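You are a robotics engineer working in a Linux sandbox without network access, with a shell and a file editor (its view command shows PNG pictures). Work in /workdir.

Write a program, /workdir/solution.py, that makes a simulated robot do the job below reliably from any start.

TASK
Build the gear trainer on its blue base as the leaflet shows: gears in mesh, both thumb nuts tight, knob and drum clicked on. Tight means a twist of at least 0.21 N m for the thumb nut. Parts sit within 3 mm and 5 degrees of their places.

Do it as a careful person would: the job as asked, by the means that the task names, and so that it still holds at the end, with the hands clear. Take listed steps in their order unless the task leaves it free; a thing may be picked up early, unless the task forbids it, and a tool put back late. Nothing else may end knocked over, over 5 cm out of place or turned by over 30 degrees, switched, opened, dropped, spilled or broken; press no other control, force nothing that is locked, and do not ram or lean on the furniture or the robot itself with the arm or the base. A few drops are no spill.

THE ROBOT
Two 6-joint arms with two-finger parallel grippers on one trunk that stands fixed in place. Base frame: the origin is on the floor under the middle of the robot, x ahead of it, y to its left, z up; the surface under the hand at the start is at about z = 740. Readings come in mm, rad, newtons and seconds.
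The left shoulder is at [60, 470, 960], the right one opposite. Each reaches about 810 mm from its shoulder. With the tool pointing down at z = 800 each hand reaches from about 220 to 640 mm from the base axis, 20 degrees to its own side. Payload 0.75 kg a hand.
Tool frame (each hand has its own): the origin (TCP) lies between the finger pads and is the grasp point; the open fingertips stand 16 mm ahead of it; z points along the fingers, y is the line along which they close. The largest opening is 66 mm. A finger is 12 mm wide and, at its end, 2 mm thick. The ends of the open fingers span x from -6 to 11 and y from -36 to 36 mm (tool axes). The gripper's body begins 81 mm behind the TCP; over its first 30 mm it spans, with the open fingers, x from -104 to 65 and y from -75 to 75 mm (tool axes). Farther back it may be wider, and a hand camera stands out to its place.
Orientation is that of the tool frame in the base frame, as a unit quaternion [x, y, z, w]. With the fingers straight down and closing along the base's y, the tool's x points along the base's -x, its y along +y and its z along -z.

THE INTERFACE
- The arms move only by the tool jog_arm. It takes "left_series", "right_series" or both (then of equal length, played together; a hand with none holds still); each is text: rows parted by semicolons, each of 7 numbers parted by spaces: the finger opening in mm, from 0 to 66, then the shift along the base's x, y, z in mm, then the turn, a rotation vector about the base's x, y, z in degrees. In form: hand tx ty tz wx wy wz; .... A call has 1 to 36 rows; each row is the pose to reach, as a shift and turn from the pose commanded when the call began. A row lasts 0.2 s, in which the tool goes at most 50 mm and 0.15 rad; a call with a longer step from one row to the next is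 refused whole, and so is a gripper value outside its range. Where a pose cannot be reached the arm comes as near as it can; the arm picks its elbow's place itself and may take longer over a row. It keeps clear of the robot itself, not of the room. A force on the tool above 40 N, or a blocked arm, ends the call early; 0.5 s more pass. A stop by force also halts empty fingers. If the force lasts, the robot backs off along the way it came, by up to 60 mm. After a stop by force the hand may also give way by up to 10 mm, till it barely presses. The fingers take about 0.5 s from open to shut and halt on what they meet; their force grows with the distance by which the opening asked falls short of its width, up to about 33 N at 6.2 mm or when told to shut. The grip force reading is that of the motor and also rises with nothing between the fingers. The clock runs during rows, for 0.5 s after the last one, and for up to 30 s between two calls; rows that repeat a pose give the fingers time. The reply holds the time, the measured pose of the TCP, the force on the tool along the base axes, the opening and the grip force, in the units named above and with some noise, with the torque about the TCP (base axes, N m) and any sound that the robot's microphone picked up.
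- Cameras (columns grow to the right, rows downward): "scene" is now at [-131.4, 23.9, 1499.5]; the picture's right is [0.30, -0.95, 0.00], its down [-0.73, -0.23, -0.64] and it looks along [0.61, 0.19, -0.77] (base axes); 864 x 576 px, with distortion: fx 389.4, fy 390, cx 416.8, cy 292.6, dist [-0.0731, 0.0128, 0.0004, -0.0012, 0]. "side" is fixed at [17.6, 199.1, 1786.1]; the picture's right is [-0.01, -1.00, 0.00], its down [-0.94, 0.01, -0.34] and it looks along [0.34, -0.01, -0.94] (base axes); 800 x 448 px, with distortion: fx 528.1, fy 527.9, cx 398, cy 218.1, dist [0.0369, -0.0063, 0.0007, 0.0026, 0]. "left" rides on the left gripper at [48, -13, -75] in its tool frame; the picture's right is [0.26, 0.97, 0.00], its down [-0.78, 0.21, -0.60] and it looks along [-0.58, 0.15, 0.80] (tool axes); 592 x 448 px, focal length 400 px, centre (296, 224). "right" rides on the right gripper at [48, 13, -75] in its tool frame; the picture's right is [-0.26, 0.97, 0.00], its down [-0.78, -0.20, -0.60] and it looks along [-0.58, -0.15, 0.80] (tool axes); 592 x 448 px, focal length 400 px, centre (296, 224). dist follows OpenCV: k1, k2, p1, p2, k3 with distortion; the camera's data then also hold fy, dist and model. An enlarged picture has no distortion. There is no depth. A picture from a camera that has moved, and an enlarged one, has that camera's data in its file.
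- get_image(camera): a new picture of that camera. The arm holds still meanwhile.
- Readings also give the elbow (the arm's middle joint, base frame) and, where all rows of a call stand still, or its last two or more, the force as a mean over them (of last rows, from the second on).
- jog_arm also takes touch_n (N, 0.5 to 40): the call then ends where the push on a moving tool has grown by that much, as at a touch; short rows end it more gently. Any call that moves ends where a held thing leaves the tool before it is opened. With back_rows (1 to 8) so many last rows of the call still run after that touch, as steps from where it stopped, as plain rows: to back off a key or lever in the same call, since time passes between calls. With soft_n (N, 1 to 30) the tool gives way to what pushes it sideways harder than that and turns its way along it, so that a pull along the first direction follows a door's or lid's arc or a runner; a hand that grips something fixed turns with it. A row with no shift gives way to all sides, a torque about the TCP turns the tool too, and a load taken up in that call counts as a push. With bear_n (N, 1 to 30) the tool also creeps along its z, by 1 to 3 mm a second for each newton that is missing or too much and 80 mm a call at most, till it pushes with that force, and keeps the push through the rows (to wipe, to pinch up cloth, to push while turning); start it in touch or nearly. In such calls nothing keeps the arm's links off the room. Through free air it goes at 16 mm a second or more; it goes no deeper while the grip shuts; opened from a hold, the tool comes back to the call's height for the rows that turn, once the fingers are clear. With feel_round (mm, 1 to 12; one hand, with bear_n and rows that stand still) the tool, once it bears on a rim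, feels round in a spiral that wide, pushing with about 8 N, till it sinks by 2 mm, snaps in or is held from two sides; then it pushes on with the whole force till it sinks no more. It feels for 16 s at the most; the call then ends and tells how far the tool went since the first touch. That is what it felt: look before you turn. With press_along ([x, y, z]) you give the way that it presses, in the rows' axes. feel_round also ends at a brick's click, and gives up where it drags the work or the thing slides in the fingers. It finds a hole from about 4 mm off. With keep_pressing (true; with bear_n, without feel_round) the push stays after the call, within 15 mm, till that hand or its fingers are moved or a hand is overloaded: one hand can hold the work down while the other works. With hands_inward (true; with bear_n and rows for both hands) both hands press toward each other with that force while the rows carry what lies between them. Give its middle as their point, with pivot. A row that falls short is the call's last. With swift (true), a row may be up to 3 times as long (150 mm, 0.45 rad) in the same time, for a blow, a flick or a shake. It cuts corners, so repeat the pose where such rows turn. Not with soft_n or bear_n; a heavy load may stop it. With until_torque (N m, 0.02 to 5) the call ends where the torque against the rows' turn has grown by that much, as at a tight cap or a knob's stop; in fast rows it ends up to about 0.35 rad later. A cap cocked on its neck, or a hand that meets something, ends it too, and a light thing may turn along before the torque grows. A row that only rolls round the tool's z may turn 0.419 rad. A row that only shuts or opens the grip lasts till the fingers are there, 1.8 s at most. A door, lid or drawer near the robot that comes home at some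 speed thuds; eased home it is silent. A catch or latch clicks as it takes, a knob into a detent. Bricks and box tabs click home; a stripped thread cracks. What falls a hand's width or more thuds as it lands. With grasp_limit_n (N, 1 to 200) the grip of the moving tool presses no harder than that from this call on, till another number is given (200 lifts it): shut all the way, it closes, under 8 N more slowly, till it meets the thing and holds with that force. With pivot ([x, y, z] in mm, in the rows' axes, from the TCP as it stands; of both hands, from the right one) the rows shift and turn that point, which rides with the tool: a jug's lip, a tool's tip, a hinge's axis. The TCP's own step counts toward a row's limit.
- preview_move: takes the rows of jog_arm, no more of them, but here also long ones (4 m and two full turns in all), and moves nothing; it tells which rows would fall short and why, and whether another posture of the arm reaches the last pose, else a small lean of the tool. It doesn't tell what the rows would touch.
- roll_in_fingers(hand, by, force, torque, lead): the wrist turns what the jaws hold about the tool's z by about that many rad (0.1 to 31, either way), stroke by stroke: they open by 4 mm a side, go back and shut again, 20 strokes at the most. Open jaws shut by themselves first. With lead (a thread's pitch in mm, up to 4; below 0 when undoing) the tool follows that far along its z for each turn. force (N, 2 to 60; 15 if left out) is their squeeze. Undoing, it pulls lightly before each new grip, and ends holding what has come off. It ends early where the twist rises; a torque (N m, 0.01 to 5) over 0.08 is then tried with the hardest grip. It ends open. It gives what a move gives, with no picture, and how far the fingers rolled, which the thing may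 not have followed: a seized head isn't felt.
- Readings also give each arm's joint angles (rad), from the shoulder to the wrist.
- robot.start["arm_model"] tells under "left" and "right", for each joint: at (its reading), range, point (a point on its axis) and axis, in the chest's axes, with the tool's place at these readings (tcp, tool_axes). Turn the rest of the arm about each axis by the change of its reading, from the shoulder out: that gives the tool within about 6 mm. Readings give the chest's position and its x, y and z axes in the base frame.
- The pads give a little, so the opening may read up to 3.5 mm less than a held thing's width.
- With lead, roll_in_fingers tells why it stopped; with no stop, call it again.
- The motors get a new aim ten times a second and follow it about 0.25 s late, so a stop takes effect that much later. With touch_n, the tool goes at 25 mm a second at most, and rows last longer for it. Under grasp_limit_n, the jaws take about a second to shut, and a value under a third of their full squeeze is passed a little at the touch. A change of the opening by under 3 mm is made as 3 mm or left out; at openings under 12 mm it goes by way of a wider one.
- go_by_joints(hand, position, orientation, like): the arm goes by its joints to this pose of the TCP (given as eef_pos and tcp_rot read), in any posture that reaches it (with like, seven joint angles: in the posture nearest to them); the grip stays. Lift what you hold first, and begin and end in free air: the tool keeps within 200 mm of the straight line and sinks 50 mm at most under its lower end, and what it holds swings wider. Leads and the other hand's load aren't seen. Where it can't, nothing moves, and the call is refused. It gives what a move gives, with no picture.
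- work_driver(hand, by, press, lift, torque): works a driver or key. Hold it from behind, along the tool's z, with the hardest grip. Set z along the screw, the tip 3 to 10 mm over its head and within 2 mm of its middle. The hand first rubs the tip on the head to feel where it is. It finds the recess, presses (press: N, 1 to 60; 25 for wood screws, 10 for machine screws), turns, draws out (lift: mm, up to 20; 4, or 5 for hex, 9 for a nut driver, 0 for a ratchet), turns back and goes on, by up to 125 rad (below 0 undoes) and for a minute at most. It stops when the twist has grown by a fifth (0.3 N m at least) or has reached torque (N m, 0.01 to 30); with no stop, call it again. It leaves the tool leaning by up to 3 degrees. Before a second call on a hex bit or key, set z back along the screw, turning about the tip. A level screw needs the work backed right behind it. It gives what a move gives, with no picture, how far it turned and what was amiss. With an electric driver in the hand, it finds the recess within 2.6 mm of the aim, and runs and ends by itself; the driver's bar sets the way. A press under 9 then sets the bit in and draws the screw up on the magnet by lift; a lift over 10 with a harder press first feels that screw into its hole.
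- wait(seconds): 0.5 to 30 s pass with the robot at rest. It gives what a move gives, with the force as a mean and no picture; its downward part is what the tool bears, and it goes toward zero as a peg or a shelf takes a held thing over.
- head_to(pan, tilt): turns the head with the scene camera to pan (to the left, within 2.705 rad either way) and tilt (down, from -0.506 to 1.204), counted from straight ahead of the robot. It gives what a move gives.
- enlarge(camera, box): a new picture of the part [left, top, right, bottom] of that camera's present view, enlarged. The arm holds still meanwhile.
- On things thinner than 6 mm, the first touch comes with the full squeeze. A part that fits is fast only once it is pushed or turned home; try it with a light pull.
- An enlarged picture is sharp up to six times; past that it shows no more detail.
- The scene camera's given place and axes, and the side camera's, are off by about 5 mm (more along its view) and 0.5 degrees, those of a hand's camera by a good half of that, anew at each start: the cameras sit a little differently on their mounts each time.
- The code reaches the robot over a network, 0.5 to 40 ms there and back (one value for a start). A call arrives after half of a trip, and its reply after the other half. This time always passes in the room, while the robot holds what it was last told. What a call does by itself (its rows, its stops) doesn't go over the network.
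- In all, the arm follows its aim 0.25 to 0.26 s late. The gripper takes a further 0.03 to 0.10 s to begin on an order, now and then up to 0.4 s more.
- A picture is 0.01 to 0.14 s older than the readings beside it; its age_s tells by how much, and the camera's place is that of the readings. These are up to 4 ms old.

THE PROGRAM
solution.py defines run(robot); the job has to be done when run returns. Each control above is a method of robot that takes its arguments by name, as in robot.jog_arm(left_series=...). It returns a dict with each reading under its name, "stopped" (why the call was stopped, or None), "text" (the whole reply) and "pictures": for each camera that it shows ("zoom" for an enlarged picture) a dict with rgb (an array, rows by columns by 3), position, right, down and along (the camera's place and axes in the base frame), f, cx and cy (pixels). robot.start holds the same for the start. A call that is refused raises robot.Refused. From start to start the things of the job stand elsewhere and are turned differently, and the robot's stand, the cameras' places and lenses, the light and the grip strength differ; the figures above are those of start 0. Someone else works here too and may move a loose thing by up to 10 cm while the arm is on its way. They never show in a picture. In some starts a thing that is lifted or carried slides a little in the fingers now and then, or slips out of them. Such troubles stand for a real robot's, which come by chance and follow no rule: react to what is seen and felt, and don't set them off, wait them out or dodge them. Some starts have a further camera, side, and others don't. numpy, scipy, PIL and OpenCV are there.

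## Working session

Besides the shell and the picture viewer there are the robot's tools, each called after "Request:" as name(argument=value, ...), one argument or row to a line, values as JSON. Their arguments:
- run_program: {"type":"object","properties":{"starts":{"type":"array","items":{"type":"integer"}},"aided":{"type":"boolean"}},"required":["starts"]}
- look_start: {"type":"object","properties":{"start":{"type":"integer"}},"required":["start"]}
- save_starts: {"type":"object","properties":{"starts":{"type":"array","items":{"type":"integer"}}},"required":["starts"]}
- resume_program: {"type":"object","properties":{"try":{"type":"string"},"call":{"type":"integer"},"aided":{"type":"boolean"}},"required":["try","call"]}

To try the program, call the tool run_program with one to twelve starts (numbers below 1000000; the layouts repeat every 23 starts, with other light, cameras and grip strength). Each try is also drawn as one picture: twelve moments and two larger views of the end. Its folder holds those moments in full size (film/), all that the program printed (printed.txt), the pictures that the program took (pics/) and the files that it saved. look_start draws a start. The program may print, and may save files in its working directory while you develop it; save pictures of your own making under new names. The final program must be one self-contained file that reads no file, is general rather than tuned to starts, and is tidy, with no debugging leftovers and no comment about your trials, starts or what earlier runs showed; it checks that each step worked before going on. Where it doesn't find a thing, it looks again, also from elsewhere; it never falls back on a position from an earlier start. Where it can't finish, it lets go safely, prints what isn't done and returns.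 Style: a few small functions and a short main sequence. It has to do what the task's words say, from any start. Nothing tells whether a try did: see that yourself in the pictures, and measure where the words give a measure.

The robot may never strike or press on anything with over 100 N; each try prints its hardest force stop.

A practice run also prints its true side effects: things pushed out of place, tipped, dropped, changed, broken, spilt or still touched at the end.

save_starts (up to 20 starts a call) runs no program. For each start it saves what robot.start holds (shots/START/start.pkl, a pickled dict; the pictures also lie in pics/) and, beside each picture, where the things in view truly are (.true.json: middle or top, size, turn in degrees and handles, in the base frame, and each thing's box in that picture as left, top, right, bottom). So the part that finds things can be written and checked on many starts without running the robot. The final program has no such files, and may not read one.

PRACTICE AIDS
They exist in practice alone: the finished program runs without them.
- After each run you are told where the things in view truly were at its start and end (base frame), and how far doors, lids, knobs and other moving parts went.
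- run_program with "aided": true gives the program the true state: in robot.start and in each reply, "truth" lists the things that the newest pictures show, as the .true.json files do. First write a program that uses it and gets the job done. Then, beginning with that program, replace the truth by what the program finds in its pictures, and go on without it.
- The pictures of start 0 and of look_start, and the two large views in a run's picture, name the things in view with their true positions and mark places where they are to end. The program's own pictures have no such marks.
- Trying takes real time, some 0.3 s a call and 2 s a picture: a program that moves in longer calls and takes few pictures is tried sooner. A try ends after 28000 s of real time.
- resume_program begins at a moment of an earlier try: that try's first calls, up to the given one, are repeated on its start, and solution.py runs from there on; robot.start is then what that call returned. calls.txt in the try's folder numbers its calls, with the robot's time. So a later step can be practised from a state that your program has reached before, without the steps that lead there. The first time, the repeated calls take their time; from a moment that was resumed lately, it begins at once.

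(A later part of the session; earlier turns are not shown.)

```bash
cd /workdir; cat src/f_plan.py
```

```text
# ---------------------------------------------------------------- planning

def surface(corners, gap):
    """Points all over a four-sided patch."""
    a, b, c, d = np.asarray(corners, float)
    u, v = (np.linspace(0, 1, int(length / gap) + 2) for length in (max(norm(b - a), norm(c - d)), norm(d - a)))
    u, v = (grid.reshape(-1, 1) for grid in np.meshgrid(u, v))
    return (a * (1 - u) + b * u) * (1 - v) + (d * (1 - u) + c * u) * v


@cache
def hand_points(gap):
    """Points on the fingertips, and points on the rest of the hand."""
    tips, rest = [], []
    for tip, knuckle, root in finger_sections(gap):
        middle = (tip + knuckle) / 2
        for points, one, other, pitch in ((tips, tip, middle, 4), (rest, middle, knuckle, 10), (rest, knuckle, root, 12)):
            points += [surface([one[k - 1], one[k], other[k], other[k - 1]], pitch) for k in range(4)]
    for low, high in (((-38, -75, -125), (38, 75, -81)), ((31, -30, -92), (65, 30, -58)),
                      ((-104, -25, -150), (-38, 25, -90)), ((-35, -35, -230), (35, 35, -125))):
        grid = np.stack(np.meshgrid(*map(np.linspace, low, high, np.subtract(high, low) // 16 + 2)), -1).reshape(-1, 3)
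        rest.append(grid[((grid == low) | (grid == high)).any(1)])
    return [np.unique(np.concatenate(points).round(1), axis=0).astype(np.float32) for points in (tips, rest)]


class Relief:
    """The heights of all that stands on the bench, widened a little and widened much."""
    CORNER, SIZE = np.array([50, -850]), np.array([950, 1700])

    def __init__(self, things):
        heights = np.full(self.SIZE, TABLE, np.float32)
        heights[:140] = 835                 # the robot's own deck
        for thing in things:
            cells = self.cells(apply(thing.frame, thing.shape.corners))
            patch = tuple(slice(low, high + 1) for low, high in zip(cells.min(0), cells.max(0)))
            points = np.dstack([*np.mgrid[patch] + self.CORNER[:, None, None], heights[patch]])
            heights[patch] = np.maximum(heights[patch], top_at([thing], points))
        self.maps = [cv2.dilate(heights, disc(width)) for width in (7, 17)]

    def cells(self, points):
        return np.clip((points[..., :2] - self.CORNER + 0.5).astype(np.int32), 0, self.SIZE - 1)

    def over(self, frames, points, wide=True, level=False):
        """For each frame, by how much the points that ride with it (or the table under them) are above everything."""
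        result = []
        for batch in np.array_split(np.float32(frames), len(frames) // 1000 + 1):
            placed = np.float32(points) @ batch[:, :3, :3].swapaxes(1, 2) + batch[:, None, :3, 3]
            cells = self.cells(placed)
            result.append(((TABLE if level else placed[..., 2]) - self.maps[wide][cells[..., 0], cells[..., 1]]).min(1))
        return np.concatenate(result)

    def room(self, tools, gap):
        tips, rest = hand_points(round(gap))
        return np.minimum(self.over(tools, tips, False), self.over(tools, rest) - 3)


def strain(arm, tools, leeway=0.0):
    """How awkward each pose is for the arm, or infinity where it can't work in it."""
    joints = arm.joints_for(tools)
    _, q2, q3, q4, q5, q6 = joints.T
    bend, lean = q3 - KINK, np.arccos(np.clip(-tools[:, 2, 2], -1, 1))
    able = ((joints > LOWEST - leeway) & (joints < HIGHEST + leeway)).all(1)
    cost = (30 * ramp(bend, 0.45, 0.2) + 2 * ramp(bend, 0.9, 0.4) ** 2 + (lean / 0.6) ** 2 + 0.3 * q4 ** 2 + 0.1 * q6 ** 2
            + 14 * ramp(q2, 1.1, 1.205) ** 2 + 3 * ramp(q5, 0.6, 0.2) + 2 * ramp(abs(q6), 2.4, 2.85)
            + 2 * ramp(-tools[:, 2, 0], 0.25, 0.8))
    return np.where(able, cost, np.inf)


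def rate(arm, tools, relief, gap):
    """The cost of working at each pose with the fingers that far open."""
    cost = np.full(len(tools), np.inf)
    able = (abs(tools[:, 2, 1]) < 0.52) & (tools[:, 2, 2] < -0.36)
    if not able.any():
        return cost
    cost[able] = strain(arm, tools[able]) + (tools[able, 2, 1] / 0.22) ** 2
    able = np.isfinite(cost)
    cost[able] += np.where(relief.room(tools[able], gap) > 0.3, 0, np.inf)
    return cost


@dataclass(eq=False)
class Grip:
    tool: np.ndarray        # in the part's frame
    width: float
    cost: float
    final: bool             # whether the part can be fitted in this grip


@cache
def grips(shape):
    """The ways to pinch a part, but for turns about its axis."""
    result = []
    pitches = range(-50, 51, 10) if shape is BRIDGE else range(-100, 101, 5) if shape in GEARS else range(-180, 180, 5)
    for (y, z, reach, width), pitch, roll in product(shape.holds, pitches, (0, -7, 7) if shape is BRIDGE else [0]):
        sin, cos = np.sin(rad(pitch)), np.cos(rad(pitch))
        reach = reach if cos > 0 else min(reach, shape.corners[:, 2].max() - z - 1.5)
        aside, deeper = 3.5 * np.clip(2.3 * sin * cos, -1, 1), 4 * sin ** 4
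        lower = (reach - (5 - abs(aside)) * abs(sin) - deeper * abs(cos) - 0.2 * abs(roll)) * np.clip(2.5 * cos, -1, 1)
        tool = (shift(0, y, z - lower) @ spin(Z, 90) @ spin(X, roll) @ spin(Y, pitch) @ DOWN
                @ shift(*aside * X + deeper * Z - TIP))
        result.append(Grip(tool, width, (y / 20) ** 2 + abs(roll) / 3, abs(y) < 50))
    return result


def alike(shape, frame, fine=True):
    """The frames that differ from a part's by a turn that doesn't matter to the fingers."""
    turns = (0, 180) if shape is BRIDGE else range(0, 360, 5 if fine else 30)
    if shape is not BRIDGE and abs(frame[2, 2]) < 0.98:
        frame = frame @ spin(Z, np.degrees(np.arctan2(-frame[2, 0], frame[2, 1])))
        turns = np.add.outer((0, 180), range(-30, 31, 10) if fine else [0]).ravel()
    return np.array([frame @ spin(Z, degrees) for degrees in turns])


def rate_grips(choices, shape, frames, relief, slack):
    """The cost of each choice of arm and grip for each frame of a part, and its tool pose for the first frame."""
    turned = [alike(shape, frame, len(frames) == 1) for frame in frames]
    starts, first, turned = np.cumsum([0, *map(len, turned[:-1])]), turned[0], np.concatenate(turned)
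    costs = np.array([rate(arm, turned @ grip.tool, relief, min(grip.width + slack, WIDE)) + grip.cost / 2
                      for arm, grip in choices])
    tools = [first[cost[:len(first)].argmin()] @ grip.tool for cost, (_, grip) in zip(costs, choices)]
    return np.minimum.reduceat(costs, starts, axis=1).T, tools


def table_places(bench, shape, tilts, relief):
    """Frames in which a part can be put down on the table, and how risky each is."""
    places = apply(bench.base.frame, list(product(range(-195, 140, 45), range(-405, 370, 45), [0]))) * (1, 1, 0)
    ways = [lying(shape, tilt, heading, TABLE * Z).frame for tilt in tilts
            for heading in (range(0, 180, 30) if shape is BRIDGE else range(0, 360, 45) if tilt % 180 else [0])]
    frames = np.array([shift(*place) @ way for way in ways for place in places])
    frames = frames[[bench.on_worktop(apply(frame, shape.corners), 35).all() for frame in frames]]
    frames = frames[relief.over(frames, shape.points * 1.2 - 0.2 * shape.heart, level=True) >= 0]
    return frames, np.where(frames[:, 2, 2] > 0.99, 8.0 * (shape in GEARS), 3.0)


def resting_places(bench, shape, relief):
    """Frames in which a part can wait for a new grip, and how risky each is. A gear can also stand in the rack."""
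    frames, risks = table_places(bench, shape, shape.steady_tilts, relief)
    if shape in GEARS:
        holes = np.array([bench.rack.frame @ shift(x, y, 6) for x, y in RACK_HOLES])
        holes = holes[relief.over(holes, shape.points[shape.points[:, 2] > 17]) > 0]
        frames, risks = np.r_[frames, holes], np.r_[risks, np.zeros(len(holes))]
    return frames, risks


def pick_costs(arms, thing, things):
    """For each choice of arm and grip: the cost of picking a thing up, the tool's pose and the fingers' slack."""
    choices = list(product(arms, grips(thing.shape)))
    relief = Relief([other for other in things if other is not thing or not thing.overhangs])
    (wide, wide_tools), (narrow, narrow_tools) = (rate_grips(choices, thing.shape, [thing.frame], relief, slack)
                                                  for slack in (18, 9))
    return np.minimum(wide, narrow + 3)[0], [(one, 18) if roomy else (other, 9) for one, other, roomy
                                             in zip(wide_tools, narrow_tools, (wide <= narrow + 3)[0])]


@dataclass
class Leg:
    """One pick, and where the part then goes."""
    thing: Thing
    arm: Arm
    grip: Grip
    tool: np.ndarray
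    slack: float
    target: np.ndarray
    cost: float
    last: bool


def plan(bench, thing, goal, later=None):
    """The first leg of the cheapest way to bring a part to its goal, with up to three changes of grip.

    If later lists what will be built before the part's turn, it's only brought to where it can wait.
    """
    shape = thing.shape
    choices = list(product(bench.arms, grips(shape)))
    picks, approaches = pick_costs(bench.arms, thing, bench.things)
    relief = Relief(bench.besides(thing) + (later or []))
    fits = 1.5 * rate_grips(choices, shape, [goal], relief, 6)[0] + [0 if grip.final else np.inf for _, grip in choices]
    onward, targets = fits + (0 if later is None else np.inf), goal[None]
    if np.isfinite(picks.min()) and (picks + onward).min() > 14:
        frames, risks = resting_places(bench, shape, relief)
        stops = rate_grips(choices, shape, frames, relief, 22)[0]
        after = (stops + fits).min(1) + risks + 10
        for _ in range(2):
            after = np.minimum(after, (stops + (stops + after[:, None]).min(0)).min(1) + risks + 10)
        onward, targets = np.r_[onward, stops + after[:, None]], np.r_[targets, frames]
    total = picks + onward
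    target, choice = np.unravel_index(total.argmin(), total.shape)
    return Leg(thing, *choices[choice], *approaches[choice], targets[target], total.min(), target == 0)


def pick_cost(bench, thing, things):
    return pick_costs(bench.arms, thing, things)[0].min()


def in_the_way(bench, thing):
    """A loose neighbour that keeps the hands from a thing, or None."""
    near = sorted(bench.loose(), key=lambda other: norm(other.heart - thing.heart))[1:]
    for count in range(min(len(near), 4) + 1):
        if np.isfinite(pick_cost(bench, thing, [other for other in bench.things if other not in near[:count]])):
            return near[count - 1] if count else None


def shut_in_by(bench, part):
    """The loose things of other kinds that the hands could hardly get at once a part is fitted."""
    for thing in bench.loose():
        if thing.shape is not part.shape and norm(thing.heart - part.heart) < 320:
            after = pick_cost(bench, thing, [thing, part, *bench.fixed()])
            if after > 9 and after > pick_cost(bench, thing, [thing, *bench.fixed()]) + 3:
                yield thing


def is_shut_in(bench, thing):
    """Whether only fitted parts keep the hands from a loose thing."""
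    return np.isinf(pick_cost(bench, thing, [thing, *bench.fixed()])) and np.isfinite(
        pick_cost(bench, thing, [thing, *(other for other in bench.things if other.shape not in PARTS)]))
```

```bash
cd /workdir; cat src/g_skills.py
```

```text
# ---------------------------------------------------------------- moving about

TOUCH = np.zeros(3)         # as a force: the way may not be free, but no push is wanted


def raised(frame, height):
    return shift(0, 0, height) @ frame


def travel(arm, target, relief):
    """Goes up, across and down, high enough for the hand and what it holds."""
    start, goal, here = arm.joints, arm.joints_for(target), arm.tool
    way = target[:3, 3] - here[:3, 3]
    shares = np.r_[0, eased(int(max(norm(way) / 28, abs(goal - start).max() / 0.09)) + 2)]
    across = np.array([forward(arm.hand, start + (goal - start) * share + arm.errors[:6])[0] for share in shares])
    across[:, :3, 3] = here[:3, 3] + np.outer(shares, way)
    room = relief.room(across, max(arm.gap, arm.opening))
    if arm.load:
        room = np.minimum(room, relief.over(across @ arm.load.frame, arm.load.shape.points))
    far = norm(way[:2]) > 100
    across[:, 2, 3] = max((across[:, 2, 3] + np.maximum(15 + 7 * far - room, 0)).max(), (TABLE + 115) * far)
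    up, down = (between(a, b, eased(int(abs(a[2, 3] - b[2, 3]) / 18) + 2))
                for a, b in ((here, across[0]), (across[-1], target)))
    if not arm.follow([*up, *across, *down]):
        raise Failed(f"the {arm.hand} arm was stopped on its way")


def parked(arm):
    return shift(300, -520 * SIDE[arm.hand], 1000) @ DOWN


def park(bench, busy=None):
    """Takes the arms, but for a busy one, out of each other's way and out of the scene camera's view."""
    for arm in bench.arms:
        if arm is not busy and norm((arm.tool - parked(arm))[:3, 3]) > 50:
            travel(arm, parked(arm), Relief(bench.things))


def pointing(arm, place, lean, roll=0):
    """A tool pose at a place, with the fingers down but leaning away from the shoulder."""
    outward = np.degrees(np.arctan2(*(place - shoulder(arm.hand))[1::-1]))
    return shift(*place) @ spin(Z, outward) @ spin(Y, -lean) @ spin(Z, roll) @ DOWN


def viewpoint(arm, place, relief, roll=0, distances=(150, 200, 250)):
    """The cost and the pose of the best stand for a hand whose camera is to see a place."""
    tools = np.array([pointing(arm, place, lean, roll) @ shift(25, 0, -far)
                      for lean, far in product(range(0, 61, 10), distances)])
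    costs = strain(arm, tools) + norm(tools[:, :3, 3] - place, axis=1) / 50
    costs[relief.room(tools, WIDE) < 30] = np.inf
    return costs.min(), tools[costs.argmin()]


def calibrate(bench, arm):
    """Looks at the base from three sides, to find the errors of the arm's readings and of its camera's mount."""
    park(bench, arm)
    relief, views, seen = Relief(bench.things), [arm.view()], 0
    for roll in (0, 75, -75, 35, -35):
        cost, tool = viewpoint(arm, bench.base.heart, relief, roll)
        if np.isfinite(cost) and seen < 3:
            travel(arm, tool, relief)
            views.append(arm.view())
            if not seen:
                arm.find_mount(views)
            seen += all(arm.sight(views[-1], bench.base, FIXED, bench.things, least=0.5).thing for _ in range(2))
    note("calibrated", arm.hand, np.degrees(arm.errors[:6]), arm.errors[6:12], "sd", np.sqrt(np.diag(arm.doubt)) * np.r_[[57.3] * 6, [1] * 6, [57.3] * 3])  #dev
    if not seen:
        raise Failed(f"the {arm.hand} hand's camera doesn't find the base")


def look_from_over(bench, place, distances, roll=0):
    """Takes the hand that suits best to where its camera sees a place. Gives its arm, or None."""
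    relief = Relief(bench.things)
    (cost, tool), arm = min(((viewpoint(arm, place, relief, roll, distances), arm) for arm in bench.arms),
                            key=lambda choice: choice[0][0])
    if np.isfinite(cost):
        park(bench, arm)
        arm.opening = WIDE
        travel(arm, tool, relief)
        return arm


def look_round(bench):
    """Looks for missing parts: with the scene camera, then from place to place with the hands' cameras."""
    park(bench)
    bench.survey()
    along_base = [(0, 0, 90), (0, 0, -90)]          # these see both sides of the bridge
    for x, y, roll in along_base + [(x, y, 0) for y in (0, 170, 340, -170, -340) for x in (120, -120)]:
        if not any(map(bench.missing, PARTS)):
            return
        note("look round", [shape.name for shape in PARTS if bench.missing(shape)], x, y)  #dev
        if arm := look_from_over(bench, apply(bench.base.frame, (x, y, 0)), (230, 280), roll):
            bench.search([arm.view()], arm.blockers())
    bench.ghosts.clear()


# ---------------------------------------------------------------- handling parts

def turned_like(thing, frame):
    """A part's frame, turned about its own z to be as like another frame as can be, unless that turn matters."""
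    if thing.shape is BRIDGE:
        return max(alike(BRIDGE, thing.frame), key=lambda turned: turned[:3, 0] @ frame[:3, 0])
    return pose(turn_between(frame[:3, 2], thing.frame[:3, 2]) @ frame[:3, :3], thing.frame[:3, 3])


def home_in(arm, target, tolerance):
    """Goes to a pose again and again, till the joints' friction leaves only a small miss."""
    for attempt in range(9):
        arm.move(target, 6)
        if norm((arm.tool - target)[:3, 3] * (1, 1, 0.6)) < tolerance + attempt ** 2 / 18:
            return
    raise Failed(f"the {arm.hand} hand can't get to its place")


def pick(bench, leg):
    """Looks at a part from afar and from close by, and pinches it."""
    arm, thing, tool = leg.arm, leg.thing, leg.tool
    park(bench, arm)
    relief = Relief(bench.things)
    arm.opening = min(leg.grip.width + leg.slack, WIDE)
    out = -tool[:3, 2] if thing.overhangs else Z
    afar = (90, 0, 4) if np.isfinite(strain(arm, (tool @ shift(0, 0, -90))[None], 0.02)[0]) else (0, 70, 4)
    for back, up, across in (afar, (0, 22, 1)):
        lookout = shift(*up * out) @ tool @ shift(0, 0, -back)
        travel(arm, raised(lookout, max(15 - relief.room(lookout[None], arm.opening)[0], 0)), relief)
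        level = thing.tilt % 178 < 2
        doubt = spread([across, across, 0.3, 0.2, 0.2, 5] if level else [across, across, 1.5, 4, 4, 6])
        view = arm.view()
        seen = arm.find_part(view, lookalikes(thing), doubt, bench.besides(thing), 5 * across)
        if seen is None:
            bench.things.remove(thing)
            bench.ghosts.append(thing)
            bench.search([view], arm.blockers(), [SURE])
            raise Failed(f"the {thing.shape.name} isn't where it was")
        tool = turned_like(seen, thing.frame) @ inv(thing.frame) @ tool
        moved, thing.frame = seen.strays(thing, 15), seen.frame
        if moved:
            raise Failed(f"the {thing.shape.name} has moved")
    home_in(arm, shift(*12 * out) @ tool, 2.5)
    home_in(arm, tool, 1.3)
    load = inv(arm.tool) @ thing.frame
    off_middle = apply(load, apply(inv(thing.frame) @ tool, TIP))[1]
    arm.set_fingers(0)
    note("gripped", thing.shape.name, "gap", arm.gap, "force", arm.reading("gripper_force"), "in tool", load[:3, 3], "planned", inv(leg.grip.tool)[:3, 3])  #dev
    bench.things.remove(thing)
    if not -4.5 < arm.gap - leg.grip.width < 2:
        arm.set_fingers(leg.grip.width + leg.slack)
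        raise Failed(f"the fingers missed the {thing.shape.name}")
    arm.load = replace(thing, frame=shift(0, -off_middle, 0) @ load)


def bring(arm, frame, pace=6, force=None, **options):
    return arm.move(frame @ inv(arm.load.frame), pace, force, **options)


def height_over(arm, frame):
    return arm.held.frame[2, 3] - frame[2, 3]


def best_turn(arm, goal, relief):
    """The held part's goal, turned about its own z so as to suit the hand."""
    goals = np.array([goal @ spin(Z, degrees) for degrees in range(0, 360, 180 if arm.load.shape is BRIDGE else 5)])
    tools = goals @ inv(arm.load.frame)
    clash = np.maximum(0.3 - relief.room(tools, arm.gap + 6), 0)
    costs = strain(arm, tools, 0.02) + (tools[:, 2, 1] / 0.22) ** 2 + 10 * (clash > 0) + 20 * clash
    costs += 0.12 * norm(arm.joints_for(tools) - arm.joints, axis=1) ** 2
    note("turn", costs.min(), "clash", clash[costs.argmin()])  #dev
    if costs.min() > 120:
        raise Failed(f"the {arm.load.shape.name} can't be put down in this grip")
    return goals[costs.argmin()]


def hover(bench, arm, goal, heights, must_see=True):
    """Brings the held part over a goal at falling heights, looking at each. Gives the goal turned like the part."""
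    relief, grip = Relief(bench.things), arm.load.frame
    goal = best_turn(arm, goal, relief)
    for height in heights:
        target = raised(goal, height) @ inv(arm.load.frame)
        travel(arm, target, relief) if height == heights[0] else home_in(arm, target, 2.5)
        view, rack = arm.view(), bench.rack
        arm.take_bearing(view, bench.things)
        if norm(goal[:3, 3] - rack.heart) < 62:
            seen = arm.sight(view, rack, spread([1.5, 1.5, 0.3, 0.1, 0.1, 0.7]), bench.things).thing or rack
            goal, rack.frame = seen.frame @ inv(rack.frame) @ goal, seen.frame
        if not arm.sight_load(view, bench.things) and must_see:
            raise Failed(f"the {arm.load.shape.name} isn't to be seen in the fingers")
        slid = step_between(grip, arm.load.frame, TIP)
        if norm(slid[:3]) > 3.5 or angle(grip[:3, 2], arm.load.frame[:3, 2]) > 6:
            return hover(bench, arm, goal, heights, must_see)
        goal = turned_like(replace(arm.load, frame=goal), arm.held.frame)
    return goal


def jiggle(arm, frame, radius):
    """Twists the held part to and fro about a frame, and leads it round a small circle."""
    twist = {RED: 20, GREEN: 12, BRIDGE: 1}.get(arm.load.shape, 5)
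    sways = np.sin(np.linspace(0, np.pi, 20))[:, None] ** 0.5 * circle(20)
    frames = [shift(*radius * sway) @ frame @ spin(Z, twist * sway[1]) for sway in np.nan_to_num(sways)]
    arm.follow([frame @ inv(arm.load.frame) for frame in frames], TOUCH)


def sink(arm, goal, entry):
    """Lowers the held part in stages, and jiggles it where it sticks. Tells whether it got down."""
    for height in [*np.arange(entry - 4.5, 4, -11), -3]:
        bring(arm, raised(goal, height), 3, TOUCH)
        for radius in (0, 2, None):
            left = height_over(arm, goal)
            note("sink", "aim", height, "at", step_between(goal, arm.held.frame, goal[:3, 3]) * (1, 1, 1, 57.3, 57.3, 57.3), "F", arm.reading("contact_force"))  #dev
            if left < max(height + 2.5 + 2 * (height < entry - 10), 2.2):
                break
            if radius is None:
                return left < min(4.5, entry - 3)
            felt = shift(*(arm.held.frame - goal)[:2, 3], 0) @ goal
            jiggle(arm, raised(goal if radius else felt, max(height, left - 5)), radius)
            goal = felt if arm.load.shape is PILLAR and left < entry - 4 else goal
            bring(arm, raised(goal, height), 3, TOUCH)
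    return True


def insert(bench, arm, goal, entry):
    """Fits the held part, which meets its hole or shaft at the height entry. Gives the frame that it ends in."""
    for swung, across in ((0, 0), (2.5, 0), (-2.5, 0), (0, 2), (0, -2)):
        goal = hover(bench, arm, goal, (entry + 24, entry + 10))
        aside = swung * unit(np.cross(arm.tool[:3, 1], Z)) + across * unit(arm.tool[:3, 1] * (1, 1, 0))
        home_in(arm, shift(*aside) @ raised(goal, entry + 2.5) @ inv(arm.load.frame), 0.7)
        if sink(arm, shift(*aside) @ goal, entry):
            return goal
        bring(arm, raised(goal, entry + 24), 5)
    raise Failed(f"the {arm.load.shape.name} doesn't go in")


def release(bench, arm, frame):
    """Lets go of the held part, which is expected to stay in the frame, and rises from it."""
    thing = replace(arm.load, frame=frame)
    arm.move(arm.tool, force=TOUCH)
    arm.load = None
    arm.set_fingers(arm.gap + 10)
    bench.things.append(thing)
    arm.move(raised(arm.tool, 25), 8)
    return thing


def set_down(bench, arm, frame):
    """Puts the held part on the table or into the rack."""
    if frame[2, 2] > 0.99 and frame[2, 3] > TABLE + 3:
        return release(bench, arm, insert(bench, arm, frame, 16))
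    frame = hover(bench, arm, frame, (28, 14), must_see=False)
    home_in(arm, raised(frame, 4) @ inv(arm.load.frame), 2)
    bring(arm, raised(frame, -2), 2, TOUCH)
    return release(bench, arm, frame)


def set_aside(bench, arm):
    """Puts whatever the hand holds down in the best place on the table, at worst tilted as it is held."""
    shape, relief = arm.load.shape, Relief(bench.things)
    across = arm.load.frame[1]          # the line along which the fingers close, in the part's frame
    grip = Grip(spin(Z, -np.degrees(np.arctan2(across[1], across[0]))) @ inv(arm.load.frame), arm.gap, 0, False)
    for tilts, clash in product((shape.steady_tilts, [arm.held.tilt]), (0, 5)):
        frames, risks = table_places(bench, shape, tilts, relief)
        costs = rate_grips([(arm, grip)], shape, raised(frames, clash), relief, 12)[0][:, 0] + risks
        if np.isfinite(costs.min()):
            return set_down(bench, arm, frames[costs.argmin()])
    raise Failed(f"there's no place to put the {shape.name} down")


def look_at(bench, arm, thing, rises=(0,)):
    """Looks for a part on the trainer, at several heights over where it should be. Gives it as seen, or None."""
    view = arm.view()
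    arm.take_bearing(view, bench.things)
    doubt = spread([0.7, 0.7, 5, 1.5, 1.5, 1 if thing.shape is BRIDGE else 8])
    guesses = [replace(guess, frame=raised(guess.frame, rise)) for guess in lookalikes(thing) for rise in rises]
    return arm.find_part(view, guesses, doubt, bench.besides(thing), 0)
```

```bash
cd /workdir; cat src/h_job.py
```

```text
# ---------------------------------------------------------------- fastening

THREAD = 1.25       # the studs' pitch
STROKE = 155        # how far the wrist rolls to either side, in degrees
FIRM = (0.36, 0.3, 0.27)    # twists in N m that show a nut tight if read in one, two or three grips


def stand_over(bench, thing, place, opening):
    """Brings the hand that suits best over a place on a fitted part, and looks at it. Gives the arm and its lean."""
    choices = list(product(bench.arms, (0, 2, 4, 6) if thing.shape is NUT else range(0, 36, 5)))
    tools = [raised(pointing(arm, place, lean), 22) @ shift(*-TIP) for arm, lean in choices]
    costs = [strain(arm, tool[None])[0] + 6 * lean * (thing.shape is NUT) for (arm, lean), tool in zip(choices, tools)]
    if not np.isfinite(min(costs)):
        raise Failed(f"no hand reaches the {thing.shape.name}")
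    arm, lean = choices[np.argmin(costs)]
    note("over", thing.shape.name, arm.hand, lean, min(costs))  #dev
    park(bench, arm)
    arm.opening = opening
    travel(arm, tools[np.argmin(costs)], Relief(bench.things))
    if look_at(bench, arm, thing, (-4, 0, 4)) is None:
        raise Failed(f"the {thing.shape.name} isn't to be seen on the trainer")
    return arm, lean


def twist_home(arm):
    """Twists the held nut on by degrees, till it resists well. Gives the twist that it has borne."""
    borne = arm.reading("ft_torque")[2]
    for _ in range(6):
        if borne > FIRM[0]:
            break
        arm.jog([arm.aim @ spin(Z, 1.3)] * 3)
        borne = max(borne, arm.reading("ft_torque")[2])
        note("twist", arm.roll, "T", arm.reading("ft_torque") * 100, "gap", arm.gap)  #dev
    return borne


def screw_on(arm, nut, home, at):
    """Turns the held nut till the wrist is at its end or the nut resists. Gives the twist that it has borne."""
    seated = (nut.frame - home)[2, 3] < 0.4
    while arm.gap > 24:
        if seated and (borne := twist_home(arm)) > 0.13:
            return borne
        if arm.roll > STROKE - 8:
            break
        start, height = arm.roll, (nut.frame - home)[2, 3]
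        turns = np.cumsum(np.minimum(0.3 * np.arange(1, 22) ** 1.7, 7.5 if height > 2 else 4.5))
        free = arm.follow([at(start + turned, height - 1.5 - THREAD * turned / 360)
                           for turned in np.unique(np.minimum(turns, STROKE - start))], TOUCH, until_torque=0.15)
        nut.frame = raised(home, max(height - THREAD * (arm.roll - start) / 360, 0))
        note("stroke", 0, "to", arm.roll, "height", height, "felt", apply(arm.tool, TIP)[2] - home[2, 3] - 4.5, "T", arm.reading("ft_torque") * 100, "gap", arm.gap, "free", free)  #dev
        seated = not free or arm.reading("ft_torque")[2] > 0.17 or (nut.frame - home)[2, 3] < 0.1
    return 0.0


def tighten(bench, nut, home):
    """Turns a nut down its stud, stroke by stroke. Tells whether it ends on the bridge and tight."""
    arm, lean = stand_over(bench, nut, apply(nut.frame, 4.5 * Z), 42)

    def at(roll, rise):
        return pointing(arm, apply(home, (4.5 + rise) * Z), lean, -roll) @ shift(*-TIP)

    twists, tight, held = [], False, True
    while held and not tight and len(twists) < 15:
        height = (nut.frame - home)[2, 3]
        start = (-50, 0, -90, 40)[len(twists) % 4] if any(twists) or height < 0.3 else -STROKE     # mid rolls grip best
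        arm.follow([at(roll, height + 5) for roll in np.linspace(arm.roll, start, int(abs(arm.roll - start)) // 8 + 3)])
        home_in(arm, at(start, height), 1.6)
        arm.set_fingers(0)
        twists.append(screw_on(arm, nut, home, at))
        tight, held = any(sum(twist > least for twist in twists) > k for k, least in enumerate(FIRM)), arm.gap > 24
        arm.set_fingers(42)
    arm.move(raised(arm.tool, 20), 8)
    seen = look_at(bench, arm, nut, (-3, 0, 3))
    note("FAST", tight, np.array(twists) * 100, "counted", (nut.frame - home)[2, 3], "seen", seen and (seen.frame - home)[:3, 3])  #dev
    return tight and seen is not None and min(seen.frame[2, 3], nut.frame[2, 3]) < home[2, 3] + 2.5


def click_on(bench, cap, home):
    """Presses on the knob or the drum with the shut fingers, harder and harder, till it snaps on."""
    def snapped():
        return any(norm(place - cap.heart) < 40 for arm in bench.arms for place in arm.snaps)

    if not snapped():
        top = apply(cap.frame, 17 * Z)
        arm, lean = stand_over(bench, cap, top, WIDE)
        lowest = TIP + 5 * X * (lean > 0)           # leaning fingers press with the edge of their tips
        tool = pointing(arm, top, lean) @ shift(*-lowest)
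        arm.set_fingers(0)
        home_in(arm, raised(tool, 5), 1.2)
        for force in (0, 8, 15, 21, 26, 30, 36, 46):
            free = arm.move(raised(tool, -3), 2, -force * Z)
            note("push", force, apply(arm.tool, lowest) - top, arm.reading("contact_force"), arm.reply["stopped"])  #dev
            if snapped() or not free:
                break
        arm.move(raised(tool, 20), 5, TOUCH)
    return snapped()


# ---------------------------------------------------------------- the job

MOST_TROUBLES = 10      # in one step


@dataclass
class Step:
    shape: Shape
    y: float                    # along the base
    z: float                    # to which the part's underside sinks without force
    meets: float                # the height at which it meets its hole or shaft
    fasten: callable = None
    home: float = None          # the height at which it is fast
    fitted: Thing = None

    def part(self, bench):
        return Thing(self.shape, bench.base.frame @ shift(0, self.y, self.z))


def leaflet_steps():
    return [
        *(Step(BUSH, y, 9, 18) for y in (0, PITCH, -PITCH)),
        Step(WHITE, 0, 10, 26), Step(RED, PITCH, 10, 26), Step(GREEN, -PITCH, 10, 26),
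        *(Step(PILLAR, y, 18, 85.3) for y in (STUD, -STUD)),
        Step(BRIDGE, 0, 61, 85.3),
        Step(BUSH, 0, 62, 82), Step(BUSH, PITCH, 62, 95), Step(BUSH, -PITCH, 62, 95),
        *(Step(NUT, y, 78.5, 85.3, tighten, 71) for y in (STUD, -STUD)),
        Step(KNOB, PITCH, 83.5, 95, click_on, 82.5), Step(DRUM, -PITCH, 83.5, 95, click_on, 82.5),
    ]


def move_to_wait(bench, thing, todo):
    """Takes a part to where it can wait for its turn. Tells whether there was a way."""
    its_turn = max(k for k, step in enumerate(todo) if step.shape is thing.shape)
    *later, part = (step.part(bench) for step in todo[:its_turn + 1])
    leg = plan(bench, thing, part.frame, later)
    note("WAIT", thing.shape.name, thing.heart, leg.arm.hand, leg.cost, leg.target[:3, 3])  #dev
    if np.isfinite(leg.cost):
        pick(bench, leg)
        set_down(bench, leg.arm, leg.target)
    return np.isfinite(leg.cost)


def fetch(bench, todo):
    """Gets the next step's part into a hand that can fit it, by as many changes of grip as that takes."""
    part = todo[0].part(bench)
    for _ in range(8):
        if not bench.loose(part.shape):
            raise Failed(f"no {part.shape.name} is to be found")
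        leg = min((plan(bench, thing, part.frame) for thing in bench.loose(part.shape)), key=lambda leg: leg.cost)
        note("LEG", part.shape.name, todo[0].y, leg.thing.heart, "tilt", leg.thing.tilt, leg.arm.hand, leg.cost, "last" if leg.last else leg.target[:3, 3], "lean", angle(leg.tool[:3, 2], -Z) * np.sign(leg.tool[2, 0]), "slack", leg.slack)  #dev
        if not np.isfinite(leg.cost):
            obstacles = filter(None, (in_the_way(bench, thing) for thing in bench.loose(part.shape)))
            if not any(move_to_wait(bench, obstacle, todo) for obstacle in obstacles):
                break
            continue
        pick(bench, leg)
        if leg.last:
            return leg.arm
        set_down(bench, leg.arm, leg.target)
    raise Failed(f"no hand can bring the {part.shape.name} to its place")


def check_place(bench, arm, step, rises=(0,)):
    """Looks whether a step's part is in its place, and notes it as fitted, as still loose or as missing."""
    part = step.part(bench)
    seen = look_at(bench, arm, part, rises)
    if seen and ((rise := (seen.heart - part.heart)[2]) > -5 or seen.tilt > 10):
        aside = norm((seen.heart - part.heart)[:2])
        seen.loose = aside > 2.5 or seen.tilt > 4 or rise > (4 if step.fasten else 2.5)
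        note("NOT HOME" if seen.loose else "DONE", step.shape.name, aside, rise, seen.tilt)  #dev
        step.fitted = None if seen.loose else part
        bench.things.append(step.fitted or seen)


def fit_part(bench, todo):
    """Puts the next step's part in its place, after fetching any parts that it would shut in."""
    step, part = todo[0], todo[0].part(bench)
    for thing in list(shut_in_by(bench, part)):
        if obstacle := in_the_way(bench, thing):
            move_to_wait(bench, obstacle, todo)
        move_to_wait(bench, thing, todo)
    arm = fetch(bench, todo)
    bench.things.remove(release(bench, arm, insert(bench, arm, part.frame, step.meets - step.z)))
    check_place(bench, arm, step)
    if not step.fitted:
        raise Failed(f"the {step.shape.name} isn't in its place")


def fasten_part(bench, step):
    home = bench.base.frame @ shift(0, step.y, step.home)
    if not step.fasten(bench, step.fitted, home):
        raise Failed(f"the {step.shape.name} isn't fast")
    step.fitted.frame = home


def empty_hands(bench):
    for arm in bench.arms:
        if arm.load:
            set_aside(bench, arm)


def dig_out(bench, done, todo):
    """Takes fitted parts off again, the last first, as long as they shut in a part that has fallen among them."""
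    for thing in bench.loose():
        while done and not done[-1].fasten and not todo[0].fitted and is_shut_in(bench, thing):
            todo.insert(0, done.pop())
            part, todo[0].fitted = todo[0].fitted, None
            part.loose = True
            note("DIG", part.shape.name, "for", thing.shape.name, thing.heart)  #dev
            move_to_wait(bench, part, todo)


def recover(bench, step):
    """Empties the hands and finds lost parts, which may also have dropped into their place."""
    empty_hands(bench)
    if bench.missing(step.shape) and not step.fitted:
        part = step.part(bench)
        if arm := look_from_over(bench, part.heart, (90, 120, 150)):
            check_place(bench, arm, step, np.arange(0, step.meets - step.z + 3, 4))
    if any(map(bench.missing, PARTS)):
        look_round(bench)


def build(bench, todo):
    """Works the steps off the list, trying each of them several times."""
    done, troubles = [], 0
    done = getattr(bench, "done", done)  #dev
    while todo:
        checkpoint(bench, todo)  #dev
        try:
            if troubles:
                recover(bench, todo[0])
                dig_out(bench, done, todo)
            if not todo[0].fitted:
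                fit_part(bench, todo)
            if todo[0].fasten:
                fasten_part(bench, todo[0])
            done.append(todo.pop(0))
            troubles = 0
        except (Failed, bench.robot.Refused) as trouble:
            print("Trying again:", trouble)
            note("TROUBLE", trouble)  #dev
            troubles += 1
            if troubles > MOST_TROUBLES:
                raise


def get_ready(bench):
    """Clears the view, finds the base and the parts, and calibrates both arms against the base."""
    for arm in bench.arms:
        arm.move(parked(arm), 28)
    bench.find_fixtures()
    bench.survey()
    for arm in bench.arms:
        calibrate(bench, arm)
    if any(map(bench.missing, PARTS)):
        look_round(bench)


def withdraw(bench):
    """Puts down whatever is still held, and takes the hands clear."""
    for action in (empty_hands, empty_hands, park, park):
        with suppress(Failed, bench.robot.Refused):
            action(bench)


def run(robot):
    bench, todo = Bench(robot, [Arm(robot, hand) for hand in HANDS]), leaflet_steps()
    try:
        get_ready(bench)
        build(bench, todo)
    except (Failed, robot.Refused) as trouble:
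        print(f"Not finished, as {trouble}. Still to do:", ", ".join(step.shape.name for step in todo))
    withdraw(bench)
    bench.zoom(bench.base.heart, (70, 150, 110))  #dev
```

```bash
cd /workdir; python dev/build.py final; wc solution.py; grep -c "#dev" solution.py; python -m pyflakes solution.py 2>&1 | head; cat dev/ck.py dev/why.py dev/tr.sh dev/lg.sh dev/res.sh; cat exp/chaos.py
```

```text
1846 lines
 1846 11546 90243 solution.py
0
python3.13: No module named pyflakes
exec(open('/workdir/dev/views.py').read())
import time
note=lambda *a,**k: None
def bench_at(run,call):
    arms,rest,things,left,_=pickle.load(open(f'/workdir/runs/{run}/ck{call:04d}.pkl','rb'))
    full=lambda t: t and Thing(SH[t[0]],t[1],t[2])
    b=object.__new__(Bench); b.ghosts=[]; vars(b).update(rest,robot=None,things=[full(t) for t in things],arms=[]); b.base,b.rack=b.things[:2]
    for st in arms:
        a=object.__new__(Arm); vars(a).update(st,robot=None,reply={st['hand']+'_finger_gap':30},load=full(st['load'])); b.arms.append(a)
    return b,leaflet_steps()[16-left:]
import sys; sys.path.insert(0,'/workdir/dev')
from load import *; load(globals(),'f'); import time, json
np.set_printoptions(linewidth=200,suppress=True,precision=0)
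def note(*a,**k): pass
class B: pass
SH={s.name:s for s in (*PARTS,BASE,RACK,LEAFLET)}
def setup(n):
    b=B(); b.things=[Thing(SH[a],f,l) for a,f,l in pickle.load(open(f'/tmp/bench{n}.pkl','rb'))]; b.base,b.rack=b.things[:2]
    r=B(); r.start=pickle.load(open(f'/workdir/shots/{n}/start.pkl','rb')); arms=[Arm(r,h) for h in HANDS]
    u=[t for t in json.load(open(f'/workdir/shots/{n}/pics/000_scene.true.json'))['things'] if 'bridge' in t['name']]
    for a in arms: a.errors[6:8]=([t for t in b.things if t.shape is BRIDGE][0].frame[:2,3]-u[0]['centre'][:2]) if u else 0
    return b,arms
if __name__=='__main__':
  for n,*xy in [list(map(int,sys.argv[1:4]))]:
    b,arms=setup(n); t=min(b.loose() if 0 else b.things,key=lambda t:norm(t.heart[:2]-xy)); R=Relief(b.things); print(n,t.shape.name,t.heart,t.frame[:3,2]*100,'base',b.base.heart)
    rows=[]
    for arm in arms:
        for g in grips(t.shape):
            T=alike(t.shape,t.frame)@g.tool; c=np.where((abs(T[:,2,1])<0.52)&(T[:,2,2]<-.36),strain(arm,T),np.inf)
            for Tk,ck in zip(T,c):
                if np.isfinite(ck):
                    tips,rest=hand_points(round(g.width+9)); P=apply(Tk,rest); ce=R.cells(P); d=P[:,2]-R.maps[1][ce[:,0],ce[:,1]]; k=d.argmin()
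                    rows.append((min(R.over([Tk],tips,False)[0],d[k]-3),ck,arm.hand,angle(Tk[:3,2],-Z),Tk[2,0],R.over([Tk],tips,False)[0],rest[k],P[k],(arm.joints_for(Tk)[2]-KINK),g.width,Tk[2,1]))
    rows.sort(key=lambda r:-r[0]); print(len(rows))
    for r in rows[:12]: print('   room %.0f cost %.0f %s lean %.0f camup %.1f tips %.0f'%r[:6],r[6],r[7],'bend %.2f w %d roll %.2f'%r[8:])
#!/bin/bash
# tr.sh RUNPREFIX : troubles per start
for d in /workdir/runs/$1*; do r=$(basename $d); echo "== $r"; /workdir/dev/lg.sh $r | grep -E "TROUBLE|NOT HOME|WAIT|FAST|TEXT|CRASH|look round" | grep -vE "torque grew|snap|left the tool" | cut -c1-150 | head -${2:-14}; done
#!/bin/bash
# lg.sh RUN [from] [to] [all]
f=$(ls -d /workdir/runs/$1*|head -1)/log.txt
awk -v a=${2:-0} -v b=${3:-99999} '{n=substr($1,2)+0; if(n>=a&&n<=b)print}' $f | if [ -z "$4" ]; then grep -v '^  '; else cat; fi | grep -v 'stops so far' | sed -E 's/ +/ /g; s/\[ /[/g; s/\. / /g; s/\.\]/]/g; s/-0( |\])/0\1/g; s/; the commanded pose.*//; s/, approached as far as the arm can//; s/ \(the readings are from.*//; s/ \(1 is at the shoulder\)//' | cut -c1-200
#!/bin/bash
# res.sh RUN CALL : build a solution that resumes from that checkpoint
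echo "RESUME = '/workdir/runs/$1/ck$(printf %04d $2).pkl'" > /tmp/res.py; ls /workdir/runs/$1/ck$(printf %04d $2).pkl && python /workdir/dev/build.py /tmp/res.py

# practice only: lets go of lifted parts now and then, to exercise the recovery
_pick, _rng = pick, None
def pick(bench, leg):
    global _rng
    _rng = _rng or np.random.default_rng(int(abs(bench.base.frame[0, 3] * 1000)) % 100000)
    _pick(bench, leg)
    arm = leg.arm
    if _rng.random() < (0.2 if leg.thing.shape is BUSH else 0.35) and not any(
            norm((leg.thing.heart - t.heart)[:2]) < 15 for t in bench.fixed() if t.shape in PARTS):
        h = _rng.uniform(50, 110)
        arm.move(raised(arm.tool, h), 18)
        note("TEXT CHAOS drop", arm.load.shape.name, "from", arm.held.heart, "tilt", arm.held.tilt)
        load, arm.load = arm.load, None
        arm.set_fingers(arm.gap + 5)
        arm.load = load
        arm.set_fingers(0)
```

Request:
run_program(
  starts=[184,185],
)

```text
start 184: the program ran to its end; ended at 1400 s after 650 calls; force stops 0; side effects: none; picture: runs/035_start184/film.png
truly, at the start (base frame, mm): brass bush middle [346.0, 116.0, 748.0], turned -64.0 degrees; brass bush middle [357.0, 585.0, 748.0], turned 105.0 degrees; brass bush middle [257.0, 364.0, 748.0], turned -83.0 degrees; brass bush middle [583.0, 382.0, 748.0], turned 131.0 degrees; brass bush middle [362.0, 168.0, 748.0], turned 103.0 degrees; brass bush middle [714.0, 482.0, 748.0], turned -30.0 degrees; red gear shaft middle [290.0, 456.0, 782.0], turned -151.0 degrees; white gear shaft middle [336.0, 300.0, 776.0], turned 109.0 degrees; green gear shaft middle [473.0, 373.0, 782.0], turned -105.0 degrees; bearing bridge middle [579.0, 159.0, 745.0], turned -98.0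 degrees; spacer pillar middle [484.0, -102.0, 762.0], turned -17.0 degrees; spacer pillar middle [424.0, -59.0, 762.0], turned 155.0 degrees; thumb nut middle [285.0, -9.0, 747.0], turned -87.0 degrees; thumb nut middle [575.0, -24.0, 747.0], turned -147.0 degrees; hand knob middle [300.0, -184.0, 748.0], turned 111.0 degrees; output drum middle [431.0, -128.0, 748.0], turned 168.0 degrees
truly, at the end (base frame, mm): brass bush middle [447.0, 112.0, 757.0], turned -65.0 degrees; brass bush middle [447.0, 160.0, 811.0], turned 45.0 degrees; brass bush middle [447.0, 208.0, 811.0], turned -101.0 degrees; brass bush middle [447.0, 160.0, 757.0], turned 94.0 degrees; brass bush middle [447.0, 208.0, 757.0], turned 117.0 degrees; brass bush middle [447.0, 112.0, 811.0], turned -74.0 degrees; red gear shaft middle [447.0, 208.0, 792.0], turned 176.0 degrees; white gear shaft middle [448.0, 160.0, 786.0], turned 96.0 degrees; green gear shaft middle [447.0, 112.0, 792.0], turned -148.0 degrees; bearing bridge middle [447.0, 160.0, 806.0], turned -90.0 degrees; spacer pillar middle [447.0, 55.0, 780.0], turned -21.0 degrees; spacer pillar middle [447.0, 264.0, 780.0], turned 69.0 degrees; thumb nut middle [447.0, 264.0, 818.0], turned -43.0 degrees; thumb nut middle [447.0, 56.0, 818.0], turned -136.0 degrees; hand knob middle [447.0, 208.0, 831.0], turned 24.0 degrees; output drum middle [447.0, 112.0, 831.0], turned -92.0 degrees
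Trying again: the bush isn't where it was

start 185: the program ran to its end; ended at 1459 s after 673 calls; force stops 0; side effects: none; picture: runs/035_start185/film.png
truly, at the start (base frame, mm): brass bush middle [239.0, 271.0, 748.0], turned -106.0 degrees; brass bush middle [401.0, 433.0, 748.0], turned -141.0 degrees; brass bush middle [569.0, 236.0, 748.0], turned 49.0 degrees; brass bush middle [604.0, 365.0, 748.0], turned -137.0 degrees; brass bush middle [358.0, 253.0, 748.0], turned 134.0 degrees; brass bush middle [283.0, 417.0, 748.0], turned -121.0 degrees; red gear shaft middle [315.0, 160.0, 756.0], turned -49.0 degrees; white gear shaft middle [314.0, 336.0, 776.0], turned 71.0 degrees; green gear shaft middle [573.0, 140.0, 782.0], turned 31.0 degrees; bearing bridge middle [259.0, 18.0, 745.0], turned 98.0 degrees; spacer pillar middle [608.0, 17.0, 762.0], turned -61.0 degrees; spacer pillar middle [371.0, -353.0, 762.0], turned -176.0 degrees; thumb nut middle [253.0, -292.0, 747.0], turned -144.0 degrees; thumb nut middle [539.0, 34.0, 747.0], turned 7.0 degrees; hand knob middle [436.0, -265.0, 748.0], turned -120.0 degrees; output drum middle [652.0, -110.0, 748.0], turned 38.0 degrees
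truly, at the end (base frame, mm): brass bush middle [447.0, 12.0, 811.0], turned -28.0 degrees; brass bush middle [447.0, 108.0, 757.0], turned -176.0 degrees; brass bush middle [447.0, 12.0, 757.0], turned 9.0 degrees; brass bush middle [447.0, 60.0, 757.0], turned -174.0 degrees; brass bush middle [447.0, 60.0, 811.0], turned 155.0 degrees; brass bush middle [448.0, 108.0, 811.0], turned -86.0 degrees; red gear shaft middle [448.0, 108.0, 792.0], turned 50.0 degrees; white gear shaft middle [447.0, 60.0, 786.0], turned 78.0 degrees; green gear shaft middle [447.0, 12.0, 792.0], turned 7.0 degrees; bearing bridge middle [447.0, 60.0, 806.0], turned 90.0 degrees; spacer pillar middle [447.0, 164.0, 780.0], turned -141.0 degrees; spacer pillar middle [447.0, -44.0, 780.0], turned 170.0 degrees; thumb nut middle [447.0, -44.0, 818.0], turned 124.0 degrees; thumb nut middle [447.0, 164.0, 818.0], turned 20.0 degrees; hand knob middle [448.0, 108.0, 831.0], turned 20.0 degrees; output drum middle [447.0, 12.0, 831.0], turned 87.0 degrees
```

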